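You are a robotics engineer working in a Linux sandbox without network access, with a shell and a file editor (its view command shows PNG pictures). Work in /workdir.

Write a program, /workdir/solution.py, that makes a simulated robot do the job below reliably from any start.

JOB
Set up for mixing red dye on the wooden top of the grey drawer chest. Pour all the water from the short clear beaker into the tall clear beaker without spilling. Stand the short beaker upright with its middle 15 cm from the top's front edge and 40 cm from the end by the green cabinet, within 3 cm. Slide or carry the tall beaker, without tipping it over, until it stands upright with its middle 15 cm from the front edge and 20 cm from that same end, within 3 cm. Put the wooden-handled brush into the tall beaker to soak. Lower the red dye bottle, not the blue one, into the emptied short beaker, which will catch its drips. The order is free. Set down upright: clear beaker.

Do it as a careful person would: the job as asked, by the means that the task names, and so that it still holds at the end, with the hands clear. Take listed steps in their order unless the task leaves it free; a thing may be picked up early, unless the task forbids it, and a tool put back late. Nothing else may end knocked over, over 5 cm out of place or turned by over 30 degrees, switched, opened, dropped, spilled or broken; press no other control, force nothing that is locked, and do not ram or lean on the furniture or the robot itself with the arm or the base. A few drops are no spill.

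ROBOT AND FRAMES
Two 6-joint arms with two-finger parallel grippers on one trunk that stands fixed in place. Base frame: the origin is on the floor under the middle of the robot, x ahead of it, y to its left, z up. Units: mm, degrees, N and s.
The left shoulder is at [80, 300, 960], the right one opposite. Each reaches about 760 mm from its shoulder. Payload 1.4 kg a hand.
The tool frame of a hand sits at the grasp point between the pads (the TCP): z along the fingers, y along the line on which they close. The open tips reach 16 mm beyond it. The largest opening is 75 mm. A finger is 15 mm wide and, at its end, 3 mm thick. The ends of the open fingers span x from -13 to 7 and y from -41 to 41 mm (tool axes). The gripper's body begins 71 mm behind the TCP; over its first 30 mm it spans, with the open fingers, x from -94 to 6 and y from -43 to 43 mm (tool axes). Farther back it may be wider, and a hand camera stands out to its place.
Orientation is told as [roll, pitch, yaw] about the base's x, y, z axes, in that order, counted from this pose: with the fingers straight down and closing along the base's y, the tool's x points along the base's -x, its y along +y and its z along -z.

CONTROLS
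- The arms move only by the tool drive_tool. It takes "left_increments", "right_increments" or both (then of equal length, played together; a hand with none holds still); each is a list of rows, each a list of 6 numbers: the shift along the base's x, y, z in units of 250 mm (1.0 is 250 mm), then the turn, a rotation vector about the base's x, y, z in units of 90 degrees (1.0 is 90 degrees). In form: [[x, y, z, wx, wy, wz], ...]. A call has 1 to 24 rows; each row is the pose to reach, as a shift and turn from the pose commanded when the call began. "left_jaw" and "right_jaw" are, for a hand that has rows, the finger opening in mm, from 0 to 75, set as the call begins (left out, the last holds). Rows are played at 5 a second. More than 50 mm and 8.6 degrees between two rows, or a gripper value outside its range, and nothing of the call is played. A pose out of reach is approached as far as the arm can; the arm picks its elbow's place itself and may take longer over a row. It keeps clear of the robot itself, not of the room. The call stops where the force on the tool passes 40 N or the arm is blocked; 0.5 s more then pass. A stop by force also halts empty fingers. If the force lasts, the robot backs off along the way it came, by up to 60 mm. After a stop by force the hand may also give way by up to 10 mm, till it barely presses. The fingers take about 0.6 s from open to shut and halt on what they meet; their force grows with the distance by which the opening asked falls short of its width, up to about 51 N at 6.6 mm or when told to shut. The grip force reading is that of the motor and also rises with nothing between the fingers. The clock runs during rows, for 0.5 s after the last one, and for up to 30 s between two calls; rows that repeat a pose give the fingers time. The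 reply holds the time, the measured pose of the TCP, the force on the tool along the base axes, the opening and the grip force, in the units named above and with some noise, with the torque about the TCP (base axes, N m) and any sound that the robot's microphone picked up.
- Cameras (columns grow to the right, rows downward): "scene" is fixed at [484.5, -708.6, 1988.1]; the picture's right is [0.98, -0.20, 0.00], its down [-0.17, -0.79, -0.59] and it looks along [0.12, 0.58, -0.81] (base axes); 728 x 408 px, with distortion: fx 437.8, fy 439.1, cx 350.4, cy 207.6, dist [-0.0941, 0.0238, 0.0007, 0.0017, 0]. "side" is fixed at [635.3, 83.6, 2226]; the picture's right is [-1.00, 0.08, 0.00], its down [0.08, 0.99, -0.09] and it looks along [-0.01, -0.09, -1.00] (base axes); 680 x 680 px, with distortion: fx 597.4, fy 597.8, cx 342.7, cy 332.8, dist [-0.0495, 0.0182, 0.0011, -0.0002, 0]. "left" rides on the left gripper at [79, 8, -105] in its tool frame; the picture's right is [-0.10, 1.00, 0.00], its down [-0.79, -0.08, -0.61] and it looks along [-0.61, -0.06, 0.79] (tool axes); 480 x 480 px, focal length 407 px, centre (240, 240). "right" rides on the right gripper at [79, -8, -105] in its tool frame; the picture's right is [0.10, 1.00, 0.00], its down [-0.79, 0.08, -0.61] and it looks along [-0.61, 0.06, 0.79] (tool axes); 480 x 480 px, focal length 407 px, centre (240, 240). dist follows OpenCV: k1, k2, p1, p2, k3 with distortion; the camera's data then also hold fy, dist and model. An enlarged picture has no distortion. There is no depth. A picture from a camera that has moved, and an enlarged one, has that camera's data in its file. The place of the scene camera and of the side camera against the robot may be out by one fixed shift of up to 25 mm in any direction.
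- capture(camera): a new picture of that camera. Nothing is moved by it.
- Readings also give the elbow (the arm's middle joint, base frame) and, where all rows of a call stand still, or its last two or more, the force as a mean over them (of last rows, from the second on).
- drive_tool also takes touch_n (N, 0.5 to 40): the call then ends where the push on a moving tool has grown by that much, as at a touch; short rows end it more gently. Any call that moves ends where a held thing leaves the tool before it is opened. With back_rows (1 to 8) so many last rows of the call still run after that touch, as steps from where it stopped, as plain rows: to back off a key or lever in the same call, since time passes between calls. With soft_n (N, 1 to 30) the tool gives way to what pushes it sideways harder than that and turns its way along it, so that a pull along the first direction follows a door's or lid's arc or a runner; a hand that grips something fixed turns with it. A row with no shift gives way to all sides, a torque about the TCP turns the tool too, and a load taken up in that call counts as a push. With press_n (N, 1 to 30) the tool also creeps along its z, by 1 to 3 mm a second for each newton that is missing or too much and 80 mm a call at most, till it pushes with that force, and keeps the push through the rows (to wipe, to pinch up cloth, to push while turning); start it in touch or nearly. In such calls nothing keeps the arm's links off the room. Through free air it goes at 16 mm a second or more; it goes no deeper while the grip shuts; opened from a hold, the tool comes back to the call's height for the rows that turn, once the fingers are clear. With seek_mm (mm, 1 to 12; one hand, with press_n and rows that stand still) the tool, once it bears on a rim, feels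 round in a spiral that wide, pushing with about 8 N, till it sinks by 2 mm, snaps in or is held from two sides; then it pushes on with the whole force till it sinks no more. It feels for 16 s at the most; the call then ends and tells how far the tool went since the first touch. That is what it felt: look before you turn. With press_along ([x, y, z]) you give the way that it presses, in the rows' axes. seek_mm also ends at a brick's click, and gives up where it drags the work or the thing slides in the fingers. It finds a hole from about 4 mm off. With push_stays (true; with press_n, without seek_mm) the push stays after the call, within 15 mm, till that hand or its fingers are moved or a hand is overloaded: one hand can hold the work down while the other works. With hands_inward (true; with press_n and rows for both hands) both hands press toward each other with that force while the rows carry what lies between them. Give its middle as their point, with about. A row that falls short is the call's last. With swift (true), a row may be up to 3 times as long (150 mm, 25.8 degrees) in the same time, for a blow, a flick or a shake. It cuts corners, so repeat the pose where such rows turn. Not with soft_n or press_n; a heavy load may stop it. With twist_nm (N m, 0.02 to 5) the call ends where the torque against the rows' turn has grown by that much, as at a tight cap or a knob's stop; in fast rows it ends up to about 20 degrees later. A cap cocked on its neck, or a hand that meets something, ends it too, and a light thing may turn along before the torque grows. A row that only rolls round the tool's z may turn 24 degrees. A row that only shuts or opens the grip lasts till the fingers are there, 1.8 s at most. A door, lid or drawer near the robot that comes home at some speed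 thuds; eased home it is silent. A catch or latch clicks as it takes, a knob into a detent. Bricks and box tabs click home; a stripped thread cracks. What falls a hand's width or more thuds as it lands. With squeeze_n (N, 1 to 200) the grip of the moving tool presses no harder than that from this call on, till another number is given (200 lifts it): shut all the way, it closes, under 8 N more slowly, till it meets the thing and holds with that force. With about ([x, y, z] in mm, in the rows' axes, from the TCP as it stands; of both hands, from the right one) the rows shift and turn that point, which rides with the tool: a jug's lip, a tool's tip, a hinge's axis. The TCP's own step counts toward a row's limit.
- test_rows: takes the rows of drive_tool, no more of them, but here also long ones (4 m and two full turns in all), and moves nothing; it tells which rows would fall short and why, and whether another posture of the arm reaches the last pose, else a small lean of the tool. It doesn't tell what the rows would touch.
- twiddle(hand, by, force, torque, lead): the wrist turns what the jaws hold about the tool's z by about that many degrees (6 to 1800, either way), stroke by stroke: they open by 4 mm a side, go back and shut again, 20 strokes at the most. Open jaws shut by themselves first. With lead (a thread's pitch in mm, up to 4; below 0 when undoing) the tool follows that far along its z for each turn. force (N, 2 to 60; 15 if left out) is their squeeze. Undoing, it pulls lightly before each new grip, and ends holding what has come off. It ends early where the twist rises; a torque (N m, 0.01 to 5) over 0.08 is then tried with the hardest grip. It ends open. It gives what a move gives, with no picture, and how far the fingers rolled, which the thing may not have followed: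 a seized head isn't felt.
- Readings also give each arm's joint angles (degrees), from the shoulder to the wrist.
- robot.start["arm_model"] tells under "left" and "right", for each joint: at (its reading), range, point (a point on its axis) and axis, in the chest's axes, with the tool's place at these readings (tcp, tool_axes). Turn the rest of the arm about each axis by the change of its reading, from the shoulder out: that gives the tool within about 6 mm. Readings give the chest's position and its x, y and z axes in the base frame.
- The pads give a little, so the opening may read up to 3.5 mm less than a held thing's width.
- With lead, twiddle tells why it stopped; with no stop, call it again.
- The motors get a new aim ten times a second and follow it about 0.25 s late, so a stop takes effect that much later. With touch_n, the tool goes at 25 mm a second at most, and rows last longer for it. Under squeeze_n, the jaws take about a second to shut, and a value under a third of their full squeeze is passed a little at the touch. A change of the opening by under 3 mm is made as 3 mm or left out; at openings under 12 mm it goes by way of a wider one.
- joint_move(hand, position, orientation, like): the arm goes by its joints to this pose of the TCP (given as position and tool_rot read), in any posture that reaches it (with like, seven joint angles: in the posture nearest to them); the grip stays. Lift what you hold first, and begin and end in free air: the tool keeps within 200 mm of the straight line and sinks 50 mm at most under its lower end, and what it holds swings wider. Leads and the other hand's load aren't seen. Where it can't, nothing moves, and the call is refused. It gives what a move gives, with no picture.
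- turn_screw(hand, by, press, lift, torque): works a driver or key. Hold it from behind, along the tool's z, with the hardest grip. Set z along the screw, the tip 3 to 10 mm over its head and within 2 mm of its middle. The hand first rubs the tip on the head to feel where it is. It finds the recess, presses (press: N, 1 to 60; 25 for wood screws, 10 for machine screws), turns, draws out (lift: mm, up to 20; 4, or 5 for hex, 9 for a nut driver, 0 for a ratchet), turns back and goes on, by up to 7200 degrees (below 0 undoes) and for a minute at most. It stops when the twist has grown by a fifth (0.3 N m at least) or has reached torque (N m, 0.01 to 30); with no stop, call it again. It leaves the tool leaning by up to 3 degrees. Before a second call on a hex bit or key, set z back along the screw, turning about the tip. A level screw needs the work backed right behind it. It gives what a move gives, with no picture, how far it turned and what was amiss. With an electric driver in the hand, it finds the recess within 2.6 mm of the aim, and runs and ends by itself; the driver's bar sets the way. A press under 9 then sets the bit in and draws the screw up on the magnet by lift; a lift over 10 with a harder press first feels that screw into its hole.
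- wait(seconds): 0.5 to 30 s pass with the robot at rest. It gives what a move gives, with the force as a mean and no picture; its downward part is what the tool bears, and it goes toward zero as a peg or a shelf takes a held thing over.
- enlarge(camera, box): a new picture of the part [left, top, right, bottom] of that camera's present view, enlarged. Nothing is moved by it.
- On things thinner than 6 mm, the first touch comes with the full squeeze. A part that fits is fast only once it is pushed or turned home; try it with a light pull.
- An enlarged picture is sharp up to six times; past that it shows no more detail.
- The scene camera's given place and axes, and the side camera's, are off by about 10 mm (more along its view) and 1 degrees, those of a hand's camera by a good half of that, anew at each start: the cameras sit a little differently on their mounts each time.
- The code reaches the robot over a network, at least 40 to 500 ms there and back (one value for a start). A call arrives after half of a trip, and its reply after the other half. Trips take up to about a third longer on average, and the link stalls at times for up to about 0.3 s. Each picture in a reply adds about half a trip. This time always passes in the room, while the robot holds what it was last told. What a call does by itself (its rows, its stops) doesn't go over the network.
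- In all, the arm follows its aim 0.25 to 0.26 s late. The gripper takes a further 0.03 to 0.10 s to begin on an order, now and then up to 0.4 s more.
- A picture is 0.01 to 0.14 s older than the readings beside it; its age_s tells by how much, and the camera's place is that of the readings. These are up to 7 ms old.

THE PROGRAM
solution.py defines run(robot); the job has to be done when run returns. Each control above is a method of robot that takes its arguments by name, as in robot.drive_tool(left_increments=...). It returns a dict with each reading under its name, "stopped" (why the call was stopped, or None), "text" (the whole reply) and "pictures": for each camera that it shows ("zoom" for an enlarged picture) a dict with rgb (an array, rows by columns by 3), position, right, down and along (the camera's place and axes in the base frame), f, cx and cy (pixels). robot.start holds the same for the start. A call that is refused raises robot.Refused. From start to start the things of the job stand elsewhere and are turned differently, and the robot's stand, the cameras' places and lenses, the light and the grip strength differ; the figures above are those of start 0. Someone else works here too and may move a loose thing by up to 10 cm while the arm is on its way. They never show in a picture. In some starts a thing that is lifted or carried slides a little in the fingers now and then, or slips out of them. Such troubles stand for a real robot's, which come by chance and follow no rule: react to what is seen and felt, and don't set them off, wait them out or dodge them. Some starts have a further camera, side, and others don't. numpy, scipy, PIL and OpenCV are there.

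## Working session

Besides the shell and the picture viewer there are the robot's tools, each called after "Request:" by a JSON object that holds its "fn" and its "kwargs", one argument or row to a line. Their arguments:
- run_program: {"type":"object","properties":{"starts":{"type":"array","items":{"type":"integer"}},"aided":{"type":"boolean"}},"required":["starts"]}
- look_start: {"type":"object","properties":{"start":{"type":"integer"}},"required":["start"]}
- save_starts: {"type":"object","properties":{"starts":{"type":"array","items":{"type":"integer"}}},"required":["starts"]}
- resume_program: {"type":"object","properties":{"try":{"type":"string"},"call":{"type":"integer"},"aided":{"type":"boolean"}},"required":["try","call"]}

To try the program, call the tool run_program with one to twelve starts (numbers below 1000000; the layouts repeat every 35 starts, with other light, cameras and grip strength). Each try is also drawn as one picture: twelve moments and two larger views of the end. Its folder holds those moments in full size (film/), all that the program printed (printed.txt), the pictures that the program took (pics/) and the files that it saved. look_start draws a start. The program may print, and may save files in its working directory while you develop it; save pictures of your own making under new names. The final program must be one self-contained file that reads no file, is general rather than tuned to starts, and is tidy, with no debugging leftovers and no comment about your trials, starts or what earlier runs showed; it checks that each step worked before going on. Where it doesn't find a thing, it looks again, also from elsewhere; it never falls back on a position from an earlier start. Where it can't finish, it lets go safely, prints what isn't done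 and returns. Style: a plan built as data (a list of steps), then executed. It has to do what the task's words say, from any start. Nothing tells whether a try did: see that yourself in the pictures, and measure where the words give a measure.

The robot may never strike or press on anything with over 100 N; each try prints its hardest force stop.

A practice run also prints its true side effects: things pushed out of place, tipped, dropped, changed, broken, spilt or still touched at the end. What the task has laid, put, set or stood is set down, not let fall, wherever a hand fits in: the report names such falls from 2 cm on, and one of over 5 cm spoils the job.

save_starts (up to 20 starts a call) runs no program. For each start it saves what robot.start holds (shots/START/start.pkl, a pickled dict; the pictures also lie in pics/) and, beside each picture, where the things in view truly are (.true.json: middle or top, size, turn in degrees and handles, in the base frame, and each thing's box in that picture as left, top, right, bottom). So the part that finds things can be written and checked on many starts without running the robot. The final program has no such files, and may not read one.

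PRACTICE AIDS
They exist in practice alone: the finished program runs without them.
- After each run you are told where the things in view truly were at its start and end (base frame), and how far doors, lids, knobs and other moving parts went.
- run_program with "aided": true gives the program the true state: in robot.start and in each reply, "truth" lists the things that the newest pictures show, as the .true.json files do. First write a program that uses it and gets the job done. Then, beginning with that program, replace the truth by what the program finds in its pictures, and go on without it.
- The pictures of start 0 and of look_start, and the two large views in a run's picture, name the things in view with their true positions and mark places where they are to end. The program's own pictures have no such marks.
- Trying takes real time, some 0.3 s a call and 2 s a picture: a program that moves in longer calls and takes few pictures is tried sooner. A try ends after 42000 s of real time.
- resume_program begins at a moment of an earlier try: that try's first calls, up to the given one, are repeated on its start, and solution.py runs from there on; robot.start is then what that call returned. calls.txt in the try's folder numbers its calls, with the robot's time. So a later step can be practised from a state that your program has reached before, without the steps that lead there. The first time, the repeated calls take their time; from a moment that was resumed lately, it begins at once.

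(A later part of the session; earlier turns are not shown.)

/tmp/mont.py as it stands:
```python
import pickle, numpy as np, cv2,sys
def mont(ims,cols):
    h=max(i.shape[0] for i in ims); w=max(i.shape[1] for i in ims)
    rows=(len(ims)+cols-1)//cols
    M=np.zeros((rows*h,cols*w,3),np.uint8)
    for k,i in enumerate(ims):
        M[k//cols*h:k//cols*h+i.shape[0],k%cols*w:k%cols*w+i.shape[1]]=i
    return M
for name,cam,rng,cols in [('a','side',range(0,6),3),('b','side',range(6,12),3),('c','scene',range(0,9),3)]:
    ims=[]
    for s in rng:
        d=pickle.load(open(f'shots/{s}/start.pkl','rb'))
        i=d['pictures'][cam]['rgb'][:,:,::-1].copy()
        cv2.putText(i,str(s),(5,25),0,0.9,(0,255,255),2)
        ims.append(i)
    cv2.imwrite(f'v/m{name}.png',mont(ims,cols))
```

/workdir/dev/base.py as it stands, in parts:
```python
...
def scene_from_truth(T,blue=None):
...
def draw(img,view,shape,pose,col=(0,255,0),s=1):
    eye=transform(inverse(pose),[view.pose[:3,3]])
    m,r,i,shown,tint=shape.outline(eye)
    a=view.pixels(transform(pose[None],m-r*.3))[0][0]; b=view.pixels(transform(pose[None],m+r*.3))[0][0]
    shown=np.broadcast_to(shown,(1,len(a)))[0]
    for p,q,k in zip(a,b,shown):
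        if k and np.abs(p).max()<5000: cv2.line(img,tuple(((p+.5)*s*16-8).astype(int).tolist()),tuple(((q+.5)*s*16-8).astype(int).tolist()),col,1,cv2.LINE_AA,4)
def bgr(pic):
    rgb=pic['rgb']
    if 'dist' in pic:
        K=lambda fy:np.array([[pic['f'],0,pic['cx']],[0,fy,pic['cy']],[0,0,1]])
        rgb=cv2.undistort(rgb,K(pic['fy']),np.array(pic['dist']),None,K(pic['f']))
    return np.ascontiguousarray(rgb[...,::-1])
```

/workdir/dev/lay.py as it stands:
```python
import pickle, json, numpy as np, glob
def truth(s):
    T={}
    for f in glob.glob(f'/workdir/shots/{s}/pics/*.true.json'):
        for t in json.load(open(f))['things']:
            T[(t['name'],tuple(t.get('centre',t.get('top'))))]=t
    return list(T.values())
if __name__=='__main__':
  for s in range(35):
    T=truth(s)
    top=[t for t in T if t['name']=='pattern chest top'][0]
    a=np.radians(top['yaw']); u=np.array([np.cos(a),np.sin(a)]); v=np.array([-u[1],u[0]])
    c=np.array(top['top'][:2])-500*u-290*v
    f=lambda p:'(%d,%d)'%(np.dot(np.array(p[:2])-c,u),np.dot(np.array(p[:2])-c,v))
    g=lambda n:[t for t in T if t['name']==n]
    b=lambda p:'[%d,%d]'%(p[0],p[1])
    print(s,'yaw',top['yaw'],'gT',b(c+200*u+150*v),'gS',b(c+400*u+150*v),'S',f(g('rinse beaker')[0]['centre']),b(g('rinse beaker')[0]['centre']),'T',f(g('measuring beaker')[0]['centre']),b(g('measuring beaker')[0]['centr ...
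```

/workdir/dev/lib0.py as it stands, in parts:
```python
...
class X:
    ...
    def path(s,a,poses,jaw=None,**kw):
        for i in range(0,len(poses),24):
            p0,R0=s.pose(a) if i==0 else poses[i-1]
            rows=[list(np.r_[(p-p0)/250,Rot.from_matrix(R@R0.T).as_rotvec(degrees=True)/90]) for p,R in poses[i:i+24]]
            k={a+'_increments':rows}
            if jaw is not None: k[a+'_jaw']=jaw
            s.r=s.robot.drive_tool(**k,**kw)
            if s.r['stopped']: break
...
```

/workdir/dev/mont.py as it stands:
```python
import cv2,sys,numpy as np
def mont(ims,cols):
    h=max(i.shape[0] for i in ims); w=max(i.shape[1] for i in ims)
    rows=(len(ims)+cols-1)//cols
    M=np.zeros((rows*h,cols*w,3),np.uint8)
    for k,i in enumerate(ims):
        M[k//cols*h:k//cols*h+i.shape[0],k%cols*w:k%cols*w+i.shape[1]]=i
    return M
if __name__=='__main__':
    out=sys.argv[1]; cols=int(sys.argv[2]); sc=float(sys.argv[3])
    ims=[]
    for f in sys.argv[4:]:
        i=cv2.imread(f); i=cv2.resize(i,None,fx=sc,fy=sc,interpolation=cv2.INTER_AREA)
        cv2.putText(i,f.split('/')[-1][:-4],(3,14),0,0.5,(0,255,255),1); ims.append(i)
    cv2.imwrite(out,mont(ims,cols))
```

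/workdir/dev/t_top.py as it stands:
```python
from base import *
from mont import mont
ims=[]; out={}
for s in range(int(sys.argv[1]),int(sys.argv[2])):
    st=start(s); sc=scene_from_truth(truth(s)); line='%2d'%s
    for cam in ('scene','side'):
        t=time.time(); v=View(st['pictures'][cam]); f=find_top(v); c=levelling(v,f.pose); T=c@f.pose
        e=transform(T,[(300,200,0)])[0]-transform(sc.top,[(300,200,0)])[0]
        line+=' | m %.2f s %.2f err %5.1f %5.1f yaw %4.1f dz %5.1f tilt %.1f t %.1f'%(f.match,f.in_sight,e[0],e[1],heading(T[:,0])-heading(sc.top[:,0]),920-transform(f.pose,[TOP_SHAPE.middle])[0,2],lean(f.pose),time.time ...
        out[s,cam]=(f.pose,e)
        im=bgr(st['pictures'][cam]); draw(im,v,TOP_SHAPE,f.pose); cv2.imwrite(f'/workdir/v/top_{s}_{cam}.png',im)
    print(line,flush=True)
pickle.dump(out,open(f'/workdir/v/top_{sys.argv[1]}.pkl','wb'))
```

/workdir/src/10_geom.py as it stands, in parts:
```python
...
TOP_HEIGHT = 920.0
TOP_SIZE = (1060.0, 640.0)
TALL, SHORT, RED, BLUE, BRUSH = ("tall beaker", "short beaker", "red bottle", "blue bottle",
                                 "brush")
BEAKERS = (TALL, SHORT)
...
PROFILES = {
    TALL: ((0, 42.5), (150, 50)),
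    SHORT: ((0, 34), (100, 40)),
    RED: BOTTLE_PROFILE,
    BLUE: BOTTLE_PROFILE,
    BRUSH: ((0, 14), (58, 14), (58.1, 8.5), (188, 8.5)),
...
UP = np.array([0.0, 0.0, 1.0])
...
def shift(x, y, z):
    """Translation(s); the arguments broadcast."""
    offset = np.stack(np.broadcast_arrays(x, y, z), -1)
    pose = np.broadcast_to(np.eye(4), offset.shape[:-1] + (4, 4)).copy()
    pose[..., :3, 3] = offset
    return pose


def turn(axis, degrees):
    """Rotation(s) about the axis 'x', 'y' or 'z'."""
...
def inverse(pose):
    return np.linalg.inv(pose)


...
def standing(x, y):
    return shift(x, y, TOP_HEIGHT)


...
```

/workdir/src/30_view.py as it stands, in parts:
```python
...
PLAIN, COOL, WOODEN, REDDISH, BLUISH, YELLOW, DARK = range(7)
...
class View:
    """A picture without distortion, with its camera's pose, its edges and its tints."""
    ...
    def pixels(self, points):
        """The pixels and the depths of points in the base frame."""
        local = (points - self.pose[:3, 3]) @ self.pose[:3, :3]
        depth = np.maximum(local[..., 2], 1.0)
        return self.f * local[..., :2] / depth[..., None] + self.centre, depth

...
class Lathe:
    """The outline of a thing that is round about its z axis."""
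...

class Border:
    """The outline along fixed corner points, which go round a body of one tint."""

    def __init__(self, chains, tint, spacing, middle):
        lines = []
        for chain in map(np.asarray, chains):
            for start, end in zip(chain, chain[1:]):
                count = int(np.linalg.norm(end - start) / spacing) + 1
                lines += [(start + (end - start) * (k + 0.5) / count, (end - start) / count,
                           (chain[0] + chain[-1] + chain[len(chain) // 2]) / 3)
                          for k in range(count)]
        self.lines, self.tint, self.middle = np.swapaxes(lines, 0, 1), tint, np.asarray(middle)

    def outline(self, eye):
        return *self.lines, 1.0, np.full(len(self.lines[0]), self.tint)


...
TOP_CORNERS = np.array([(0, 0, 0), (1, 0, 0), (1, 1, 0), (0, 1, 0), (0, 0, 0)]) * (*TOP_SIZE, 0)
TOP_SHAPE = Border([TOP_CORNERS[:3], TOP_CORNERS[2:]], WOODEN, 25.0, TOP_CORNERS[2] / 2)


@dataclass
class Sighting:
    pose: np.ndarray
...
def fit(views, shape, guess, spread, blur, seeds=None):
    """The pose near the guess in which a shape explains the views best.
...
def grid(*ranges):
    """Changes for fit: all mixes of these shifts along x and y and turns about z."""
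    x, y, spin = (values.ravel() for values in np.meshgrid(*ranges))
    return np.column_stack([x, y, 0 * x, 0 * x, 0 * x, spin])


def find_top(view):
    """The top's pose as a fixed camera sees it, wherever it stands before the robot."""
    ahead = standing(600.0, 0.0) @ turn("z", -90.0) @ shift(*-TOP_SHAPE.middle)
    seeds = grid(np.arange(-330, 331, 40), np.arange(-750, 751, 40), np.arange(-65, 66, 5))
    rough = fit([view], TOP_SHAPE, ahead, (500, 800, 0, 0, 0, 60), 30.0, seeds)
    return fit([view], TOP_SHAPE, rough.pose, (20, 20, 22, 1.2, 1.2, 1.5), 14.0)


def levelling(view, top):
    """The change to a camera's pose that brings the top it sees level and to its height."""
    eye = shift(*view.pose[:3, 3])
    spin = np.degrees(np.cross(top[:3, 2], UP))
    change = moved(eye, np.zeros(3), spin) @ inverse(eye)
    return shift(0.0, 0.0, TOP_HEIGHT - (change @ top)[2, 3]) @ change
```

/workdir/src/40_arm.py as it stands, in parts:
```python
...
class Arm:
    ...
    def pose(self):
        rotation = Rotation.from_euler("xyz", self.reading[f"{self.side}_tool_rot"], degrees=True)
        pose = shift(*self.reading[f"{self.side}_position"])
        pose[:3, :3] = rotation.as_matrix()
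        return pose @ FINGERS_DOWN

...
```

View /workdir/v/a.png

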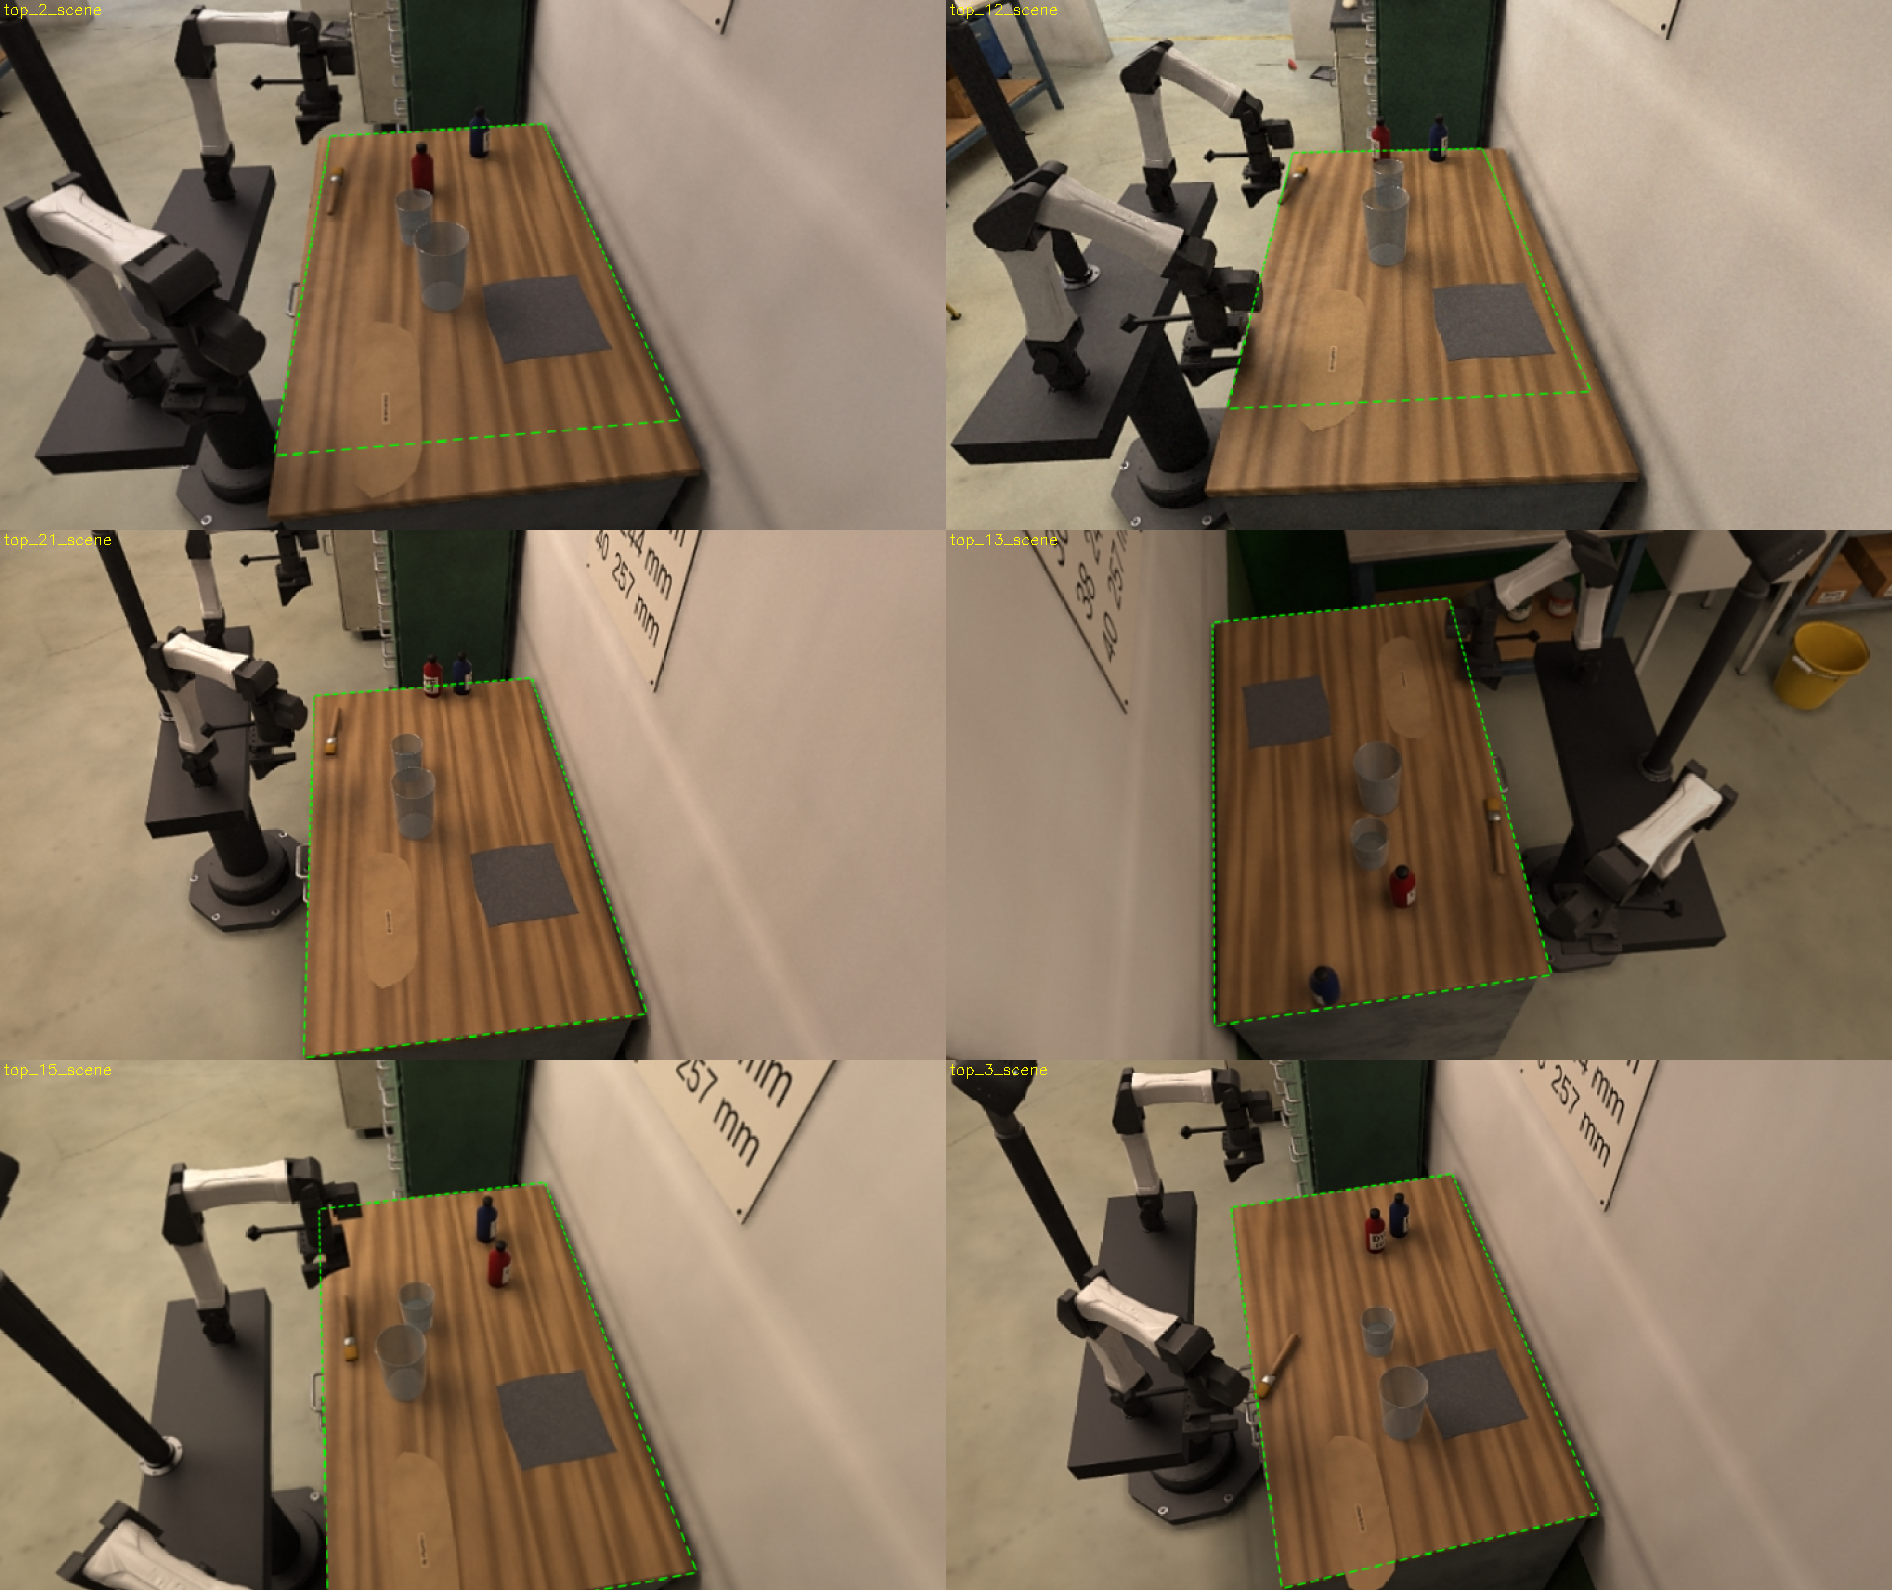

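```bash
cd /workdir && python3 - <<'EOF'
s=open('src/30_view.py').read()
a=s.index('class Border:'); b=s.index('@dataclass\nclass Sighting')
s=s[:a]+'''def dashes(corners, spacing):
    """The middles of short lines along these corners, and their lengths as vectors."""
    corners = np.asarray(corners, float)
    return np.swapaxes([(start + (end - start) * (k + 0.5) / count, (end - start) / count)
                        for start, end in zip(corners, corners[1:])
                        for count in [int(np.linalg.norm(end - start) / spacing) + 1]
                        for k in range(count)], 0, 1)


class Slab:
    """The outline of the wooden top."""

    def __init__(self):
        self.corners = np.array([(0, 0, 0), (1, 0, 0), (1, 1, 0), (0, 1, 0), (0, 0, 0)]) * (*TOP_SIZE, 0)
        self.middle = self.corners[2] / 2
        self.lines, self.reach = dashes(self.corners, 40.0)

    def outline(self, eye):
        side_shows = ((eye[:, None] - self.lines) * np.cross(self.reach, UP)).sum(-1) > 0
        lines = self.lines - TOP_THICKNESS * side_shows[..., None] * UP
        return lines, self.reach, self.middle[None], 1.0, np.full(len(self.lines), WOODEN)


SHAPES = {name: Lathe(name) for name in PROFILES}
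SLAB = Slab()


'''+s[b:]
a=s.index('def find_top'); b=s.index('def levelling')
s=s[:a]+'''def find_top(view):
    """The top's pose as a fixed camera sees it, wherever it stands before the robot."""
    ahead = standing(600.0, 0.0) @ turn("z", -90.0) @ shift(*-SLAB.middle)
    seeds = grid(np.arange(-350, 351, 50), np.arange(-750, 751, 50), np.arange(-63, 64, 7))
    rough = fit([view], SLAB, ahead, (500, 800, 45, 1.3, 1.3, 60), 40.0, seeds)
    return fit([view], SLAB, rough.pose, (25, 25, 25, 1.3, 1.3, 1.5), 14.0)


'''+s[b:]
open('src/30_view.py','w').write(s)
s=open('src/10_geom.py').read()
s=s.replace('TOP_SIZE = (1060.0, 640.0)\n','TOP_SIZE = (1060.0, 640.0)\nTOP_THICKNESS = 20.0\n')
open('src/10_geom.py','w').write(s)
EOF
sed -i 's/TOP_SHAPE/SLAB/g' dev/t_top.py
cat > dev/t_top2.py <<'EOF'
from base import *
import base
P={**pickle.load(open('/workdir/v/top_0.pkl','rb')),**pickle.load(open('/workdir/v/top_20.pkl','rb'))}
keys=[k for k in P if k[0] in (0,1,3,4,6,7,8,10,11,13,14,16,18,19,20,23) and k[1]==sys.argv[1]]
V={k:View(start(k[0])['pictures'][k[1]]) for k in keys}
for size,th in [((1060,640),0),((1060,640),12),((1060,640),20),((1060,640),30),((1066,646),12),((1070,650),12)]:
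    base.TOP_SIZE=size; base.TOP_THICKNESS=th; S=Slab(); R=[]
    for k in keys:
        f=fit([V[k]],S,P[k][0],(15,15,25,1.3,1.3,1),6.0); c=levelling(V[k],f.pose)
        R.append((f.match,c[2,3]+(c[:3,:3]@V[k].pose[:3,3]-V[k].pose[:3,3])[2]))
    print(sys.argv[1],size,th,np.mean(R,0).round(3),np.std(R,0).round(2),flush=True)
EOF
cd dev; export OMP_NUM_THREADS=1 OPENBLAS_NUM_THREADS=1; (python3 t_top2.py scene > /tmp/a & python3 t_top2.py side > /tmp/b; wait; cat /tmp/a /tmp/b)
```

```text
scene (1060, 640) 0 [  0.82 -16.32] [ 0.02 10.25]
scene (1060, 640) 12 [  0.821 -15.889] [ 0.02 11.74]
scene (1060, 640) 20 [  0.817 -17.66 ] [ 0.02 10.8 ]
scene (1060, 640) 30 [  0.814 -17.483] [ 0.02 10.96]
scene (1066, 646) 12 [ 0.821 -7.156] [ 0.02 10.89]
scene (1070, 650) 12 [ 0.82  -0.508] [ 0.02 10.75]
side (1060, 640) 0 [ 0.844 -6.579] [0.03 8.49]
side (1060, 640) 12 [ 0.845 -6.338] [0.03 8.59]
side (1060, 640) 20 [ 0.846 -6.574] [0.03 8.5 ]
side (1060, 640) 30 [ 0.845 -6.801] [0.03 8.35]
side (1066, 646) 12 [0.828 2.259] [0.03 8.56]
side (1070, 650) 12 [0.82  5.197] [0.04 9.36]
```

```bash
cd /workdir/dev; export OMP_NUM_THREADS=1 OPENBLAS_NUM_THREADS=1; (python3 t_top.py 0 20 > /tmp/a & python3 t_top.py 20 40 > /tmp/b; wait; cat /tmp/a /tmp/b | awk '{printf "%s: %s %s %s / %s %s %s;  ", $1,$4,$8,$9,$20,$24,$25} NR%4==0{print ""}')
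cat > t_things.py <<'EOF'
from base import *
P={**pickle.load(open('/workdir/v/top_0.pkl','rb')),**pickle.load(open('/workdir/v/top_20.pkl','rb'))}
cam=sys.argv[1]
for s in range(40):
    sc=scene_from_truth(truth(s)); pic=start(s)['pictures'][cam]; v=View(pic); v.pose=sc.top@inverse(P[s,cam][0])@v.pose
    line='%2d'%s; im=cv2.resize(bgr(pic),None,fx=2,fy=2); t=time.time()
    for name in (TALL,SHORT,RED,BLUE):
        g=grid(np.arange(20,1050,12),np.arange(20,630,12),[0]); g[:,:3]=g[:,:3]@sc.top[:3,:3].T
        f=fit([v],SHAPES[name],sc.top,(1e4,1e4,0,0,0,0),6.,g); draw(im,v,SHAPES[name],f.pose,s=2)
        e=(f.pose-sc.things[name])[:2,3] if name in sc.things else (np.nan,np.nan)
        line+=' | %s m %.2f %5.1f %5.1f'%(name[:4],f.match,*e)
    print(line,'%.1f'%(time.time()-t),flush=True); cv2.imwrite(f'/workdir/v/th_{s}_{cam}.png',im)
EOF
(python3 t_things.py scene > /tmp/a & python3 t_things.py side > /tmp/b; wait; cat /tmp/a; head -20 /tmp/b)
```

```text
0: 0.80 7.4 10.6 / 0.83 -9.1 -11.8;  1: 0.84 22.0 -6.7 / 0.80 10.5 1.7;  2: 0.86 -14.6 -0.2 / 0.83 8.0 -4.1;  3: 0.81 -31.0 23.2 / 0.85 -4.2 0.4;  
4: 0.80 -9.6 -6.8 / 0.82 -4.4 -4.5;  5: 0.82 7.1 6.7 / 0.85 -12.6 -1.6;  6: 0.77 21.3 6.3 / 0.86 -9.7 -6.8;  7: 0.85 6.1 16.1 / 0.82 6.2 3.9;  
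8: 0.85 10.8 -6.5 / 0.91 -5.4 -7.3;  9: 0.79 -8.0 -0.3 / 0.77 6.2 3.2;  10: 0.83 -12.1 6.8 / 0.82 -6.8 -0.8;  11: 0.81 9.5 4.4 / 0.84 -11.5 3.6;  
12: 0.83 14.4 -4.2 / 0.81 13.2 -5.4;  13: 0.83 -21.9 -10.1 / 0.84 1.2 -8.6;  14: 0.80 -16.7 7.2 / 0.83 1.8 -3.7;  15: 0.77 -22.8 3.4 / 0.83 -0.0 5.3;  
16: 0.84 -3.6 -2.0 / 0.89 -10.2 0.0;  17: 0.78 12.4 -4.6 / 0.87 -12.7 -4.5;  18: 0.82 -37.1 19.9 / 0.87 -7.2 5.3;  19: 0.82 -2.0 25.8 / 0.83 5.8 13.4;  
20: 0.81 7.5 20.0 / 0.86 -23.7 11.6;  21: 0.82 -22.0 21.6 / 0.68 4.8 -106.4;  22: 0.77 24.5 -8.5 / 0.87 4.4 2.9;  23: 0.80 9.4 -15.3 / 0.84 0.5 1.5;  
24: 0.85 -9.1 -8.5 / 0.77 -19.4 -7.1;  25: 0.81 17.4 -8.8 / 0.89 -11.3 -10.0;  26: 0.81 1.9 -3.6 / 0.86 -5.8 3.3;  27: 0.77 12.4 4.2 / 0.81 -13.1 -19.7;  
28: 0.82 -5.1 14.2 / 0.85 -2.3 -8.4;  29: 0.81 0.5 -8.4 / 0.85 -7.1 -3.8;  30: 0.82 14.1 -3.5 / 0.87 10.7 -2.1;  31: 0.81 -17.1 3.7 / 0.74 -2.6 6.7;  
32: 0.82 5.2 6.0 / 0.87 -15.2 1.2;  33: 0.86 4.9 -3.8 / 0.87 2.7 5.6;  34: 0.79 -2.8 -12.2 / 0.82 -3.4 -2.1;  35: 0.78 21.4 13.8 / 0.80 8.6 -8.1;  
36: 0.79 10.6 7.9 / 0.84 6.1 1.8;  37: 0.79 -8.3 18.8 / 0.82 4.4 3.8;  38: 0.86 -15.4 -5.8 / 0.79 4.3 -1.6;  39: 0.82 6.2 18.3 / 0.80 -27.2 2.2;  
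 0 | tall m 0.79   2.4  -0.9 | shor m 0.74   1.5  -1.5 | red  m 0.37   2.4   3.4 | blue m 0.43   3.3   2.1 2.5
 1 | tall m 0.66   0.9  -2.4 | shor m 0.80   0.4  -2.1 | red  m 0.56  -1.9  -1.4 | blue m 0.48   nan   nan 2.4
 2 | tall m 0.68   0.3   2.3 | shor m 0.74   0.1   3.3 | red  m 0.66   1.2  -0.6 | blue m 0.48   3.4   3.7 3.0
 3 | tall m 0.69   3.6  -2.7 | shor m 0.78   1.9  -2.9 | red  m 0.65  -0.9  -2.5 | blue m 0.51   nan   nan 2.6
 4 | tall m 0.64   1.0   2.3 | shor m 0.66   2.6   3.8 | red  m 0.48   2.8  -2.0 | blue m 0.06   nan   nan 2.8
 5 | tall m 0.67   1.1  -0.4 | shor m 0.65  -1.2   0.9 | red  m 0.67  -4.7   2.3 | blue m 0.37   nan   nan 3.2
 6 | tall m 0.76  -0.3   0.1 | shor m 0.78  -0.4   0.7 | red  m 0.55   0.4  -0.4 | blue m 0.48   nan   nan 1.9
 7 | tall m 0.63   0.8  -5.0 | shor m 0.62   0.9  -5.3 | red  m 0.54  -0.5 -10.0 | blue m 0.37   nan   nan 2.7
 8 | tall m 0.69   1.3   0.4 | shor m 0.75   1.1   0.9 | red  m 0.57   1.2  -1.4 | blue m 0.36   nan   nan 2.1
 9 | tall m 0.82   4.5  -2.7 | shor m 0.74   2.0  -0.7 | red  m 0.69   4.3  -0.3 | blue m 0.43  11.0  -9.4 2.5
10 | tall m 0.61  -0.0  -4.7 | shor m 0.67  -0.6  -2.0 | red  m 0.53  -2.8  -4.5 | blue m 0.31   nan   nan 2.5
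11 | tall m 0.81  -0.7  -0.6 | shor m 0.77  -2.5  -0.4 | red  m 0.69  -4.6   3.6 | blue m 0.51   nan   nan 3.2
12 | tall m 0.74  -0.3   3.8 | shor m 0.66   0.5   9.4 | red  m 0.55   0.9  -3.4 | blue m 0.52   nan   nan 3.2
13 | tall m 0.75   0.6   1.5 | shor m 0.68  -0.1   1.2 | red  m 0.52  -1.6   1.2 | blue m 0.36   nan   nan 2.7
14 | tall m 0.70   2.8  -1.1 | shor m 0.71  -0.2  -1.3 | red  m 0.52  -2.7  -0.8 | blue m 0.48   nan   nan 1.9
15 | tall m 0.67   1.8  -0.4 | shor m 0.73   1.7   1.1 | red  m 0.62   0.9  -1.3 | blue m 0.46   nan   nan 2.6
16 | tall m 0.75   2.2  -3.0 | shor m 0.78   2.3  -1.7 | red  m 0.52   0.5  -1.1 | blue m 0.41   nan   nan 2.2
17 | tall m 0.69   1.2  -5.5 | shor m 0.84   2.2  -2.6 | red  m 0.56  -0.5  -2.4 | blue m 0.51   nan   nan 1.9
18 | tall m 0.68   0.2  -5.8 | shor m 0.74  -2.4  -5.1 | red  m 0.66  -3.2  -5.2 | blue m 0.37   nan   nan 2.0
19 | tall m 0.75  -3.2  -2.9 | shor m 0.71  -1.9  -3.2 | red  m 0.46  -8.7  -1.2 | blue m 0.37   nan   nan 2.2
20 | tall m 0.69   4.4  -8.7 | shor m 0.70  -3.1  -5.6 | red  m 0.57  -1.7 -10.9 | blue m 0.03 -13.7 -104.7 2.6
21 | tall m 0.66  -2.8  -6.6 | shor m 0.68  -2.5  -3.5 | red  m 0.49  -6.5  -2.2 | blue m 0.43   nan   nan 1.9
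22 | tall m 0.69  -1.8   3.1 | shor m 0.70   0.9   3.7 | red  m 0.57  -1.9   5.7 | blue m 0.44   nan   nan 2.6
23 | tall m 0.75  -1.6   0.4 | shor m 0.79  -0.7  -1.9 | red  m 0.54  -1.3  -0.4 | blue m 0.42   nan   nan 2.1
24 | tall m 0.66   3.1   4.8 | shor m 0.72   3.9   9.2 | red  m 0.49   2.8  -0.4 | blue m 0.47   5.1   0.0 3.0
25 | tall m 0.82   0.1  -1.7 | shor m 0.76  -0.0   0.2 | red  m 0.52  47.1  75.1 | blue m 0.53  -2.7   1.6 2.7
26 | tall m 0.79  -6.2   4.7 | shor m 0.72  -2.5   4.4 | red  m 0.51  -2.2   5.8 | blue m 0.39   nan   nan 3.0
27 | tall m 0.77  -1.7  -0.2 | shor m 0.79   0.2   0.2 | red  m 0.65  -1.0  -0.3 | blue m 0.46   nan   nan 3.3
28 | tall m 0.67   2.6  -3.4 | shor m 0.68   2.3   0.4 | red  m 0.73  -1.8  -1.8 | blue m 0.49  -1.6  -3.2 2.9
29 | tall m 0.77   2.1   3.0 | shor m 0.78  -0.1   3.8 | red  m 0.59  -0.9   3.1 | blue m 0.47   nan   nan 2.1
30 | tall m 0.78  -0.8  -0.3 | shor m 0.77  -0.2   0.1 | red  m 0.62   0.6   0.4 | blue m 0.45   nan   nan 2.4
31 | tall m 0.67   6.6   0.3 | shor m 0.69   1.4   1.9 | red  m 0.59  -1.7   0.8 | blue m 0.38   nan   nan 3.2
32 | tall m 0.70  -0.1   4.6 | shor m 0.70   2.7   3.7 | red  m 0.49   1.3   2.8 | blue m 0.48   nan   nan 2.2
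33 | tall m 0.73   2.4  -1.4 | shor m 0.74  -1.3   1.4 | red  m 0.67  -3.7  -1.1 | blue m 0.02   nan   nan 2.0
34 | tall m 0.72   5.0   4.3 | shor m 0.71   3.3   5.8 | red  m 0.48   1.0   5.1 | blue m 0.39   nan   nan 2.4
35 | tall m 0.79   1.5  -0.4 | shor m 0.76   1.7  -0.1 | red  m 0.49   0.6   2.8 | blue m 0.33   1.9   2.7 2.7
36 | tall m 0.79   3.0  -4.5 | shor m 0.73  -0.7  -1.6 | red  m 0.48  -2.8  -0.3 | blue m 0.43   nan   nan 3.1
37 | tall m 0.73   3.0  -2.7 | shor m 0.68   2.7   2.5 | red  m 0.71   3.0   0.5 | blue m 0.47   3.7   0.2 2.1
38 | tall m 0.67   3.2  -0.4 | shor m 0.77   1.3   1.2 | red  m 0.64   0.1   0.0 | blue m 0.50   nan   nan 3.1
39 | tall m 0.52  -1.4  -4.0 | shor m 0.61  -0.3  -3.9 | red  m 0.47  -0.1 -10.7 | blue m 0.37   nan   nan 2.1
 0 | tall m 0.75   2.6   0.9 | shor m 0.79   2.4   0.6 | red  m 0.50   2.4   1.0 | blue m 0.41 -66.6 -50.0 2.7
 1 | tall m 0.76   1.0  -3.5 | shor m 0.62  -1.4  -1.2 | red  m 0.57  -2.4   0.1 | blue m 0.34   nan   nan 2.1
 2 | tall m 0.72   0.8  -1.0 | shor m 0.74   1.3  -0.2 | red  m 0.54   5.0   1.5 | blue m 0.41   3.1   0.4 3.2
 3 | tall m 0.61   1.3   1.1 | shor m 0.65   0.7   2.3 | red  m 0.56   1.4   2.9 | blue m 0.45   nan   nan 3.4
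 4 | tall m 0.77  -0.4  -0.9 | shor m 0.69   0.9  -0.0 | red  m 0.59  -0.3  -0.4 | blue m 0.38   nan   nan 3.3
 5 | tall m 0.74   1.7  -1.0 | shor m 0.74  -0.2  -1.9 | red  m 0.57  -1.3   1.1 | blue m 0.37   nan   nan 3.3
 6 | tall m 0.78   2.8   2.7 | shor m 0.81   2.7   5.1 | red  m 0.61   2.3   3.3 | blue m 0.42   nan   nan 2.3
 7 | tall m 0.74   0.3  -1.9 | shor m 0.65   2.0  -1.2 | red  m 0.51   3.8  -1.5 | blue m 0.31   nan   nan 2.7
 8 | tall m 0.77   1.6  -0.6 | shor m 0.62   3.5   3.0 | red  m 0.49   1.2  -1.3 | blue m 0.41   nan   nan 2.0
 9 | tall m 0.72   2.1  -2.2 | shor m 0.73   1.9  -0.8 | red  m 0.51   2.1   0.6 | blue m 0.36  50.1 -73.5 2.5
10 | tall m 0.73   2.1  -0.6 | shor m 0.70   2.1  -1.1 | red  m 0.48   3.0  -0.3 | blue m 0.46   nan   nan 2.5
11 | tall m 0.70   2.2   0.5 | shor m 0.66   1.8   1.9 | red  m 0.48  -1.3   3.8 | blue m 0.42   nan   nan 2.4
12 | tall m 0.74  -1.8   1.8 | shor m 0.74   1.7   2.0 | red  m 0.49   1.0   2.0 | blue m 0.37   nan   nan 3.1
13 | tall m 0.73   2.3   0.1 | shor m 0.76   2.4   0.8 | red  m 0.52   1.9   1.6 | blue m -0.01   nan   nan 3.0
14 | tall m 0.77   1.8   1.4 | shor m 0.79   0.7   0.8 | red  m 0.53   0.5   2.3 | blue m 0.39   nan   nan 3.3
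15 | tall m 0.76   1.6  -0.1 | shor m 0.77  -0.0   0.8 | red  m 0.59   0.9   2.5 | blue m 0.43   nan   nan 3.2
16 | tall m 0.74   1.9   0.4 | shor m 0.62   0.3   3.6 | red  m 0.55   1.1   3.1 | blue m 0.41   nan   nan 3.3
17 | tall m 0.77   1.1  -2.2 | shor m 0.74   1.7  -1.6 | red  m 0.57   1.0  -0.2 | blue m 0.38   nan   nan 2.4
18 | tall m 0.74   2.1  -2.8 | shor m 0.72   2.0  -1.6 | red  m 0.55   0.6  -0.1 | blue m 0.41   nan   nan 2.2
19 | tall m 0.71   0.3  -4.1 | shor m 0.75   0.8  -4.7 | red  m 0.48   2.6  -3.8 | blue m 0.40   nan   nan 2.0
```

```bash
cd /workdir && python3 - <<'EOF'
import cv2,sys,numpy as np,pickle
sys.path.insert(0,'dev')
from base import *
from mont import mont
ims=[]
for s,cam in ((4,'scene'),(20,'scene'),(33,'scene'),(13,'side'),(25,'scene'),(12,'scene')):
    sc=scene_from_truth(truth(s)); pic=start(s)['pictures'][cam]; v=View(pic)
    u=v.pixels(sc.things[RED][:3,3]+[0,0,60])[0]*2; im=cv2.imread(f'v/th_{s}_{cam}.png')
    ims.append(cv2.resize(cv2.getRectSubPix(im,(300,300),tuple(map(float,u))),None,fx=2,fy=2))
cv2.imwrite('v/a.png',mont(ims,3))
EOF
```

```text
(no output)
```

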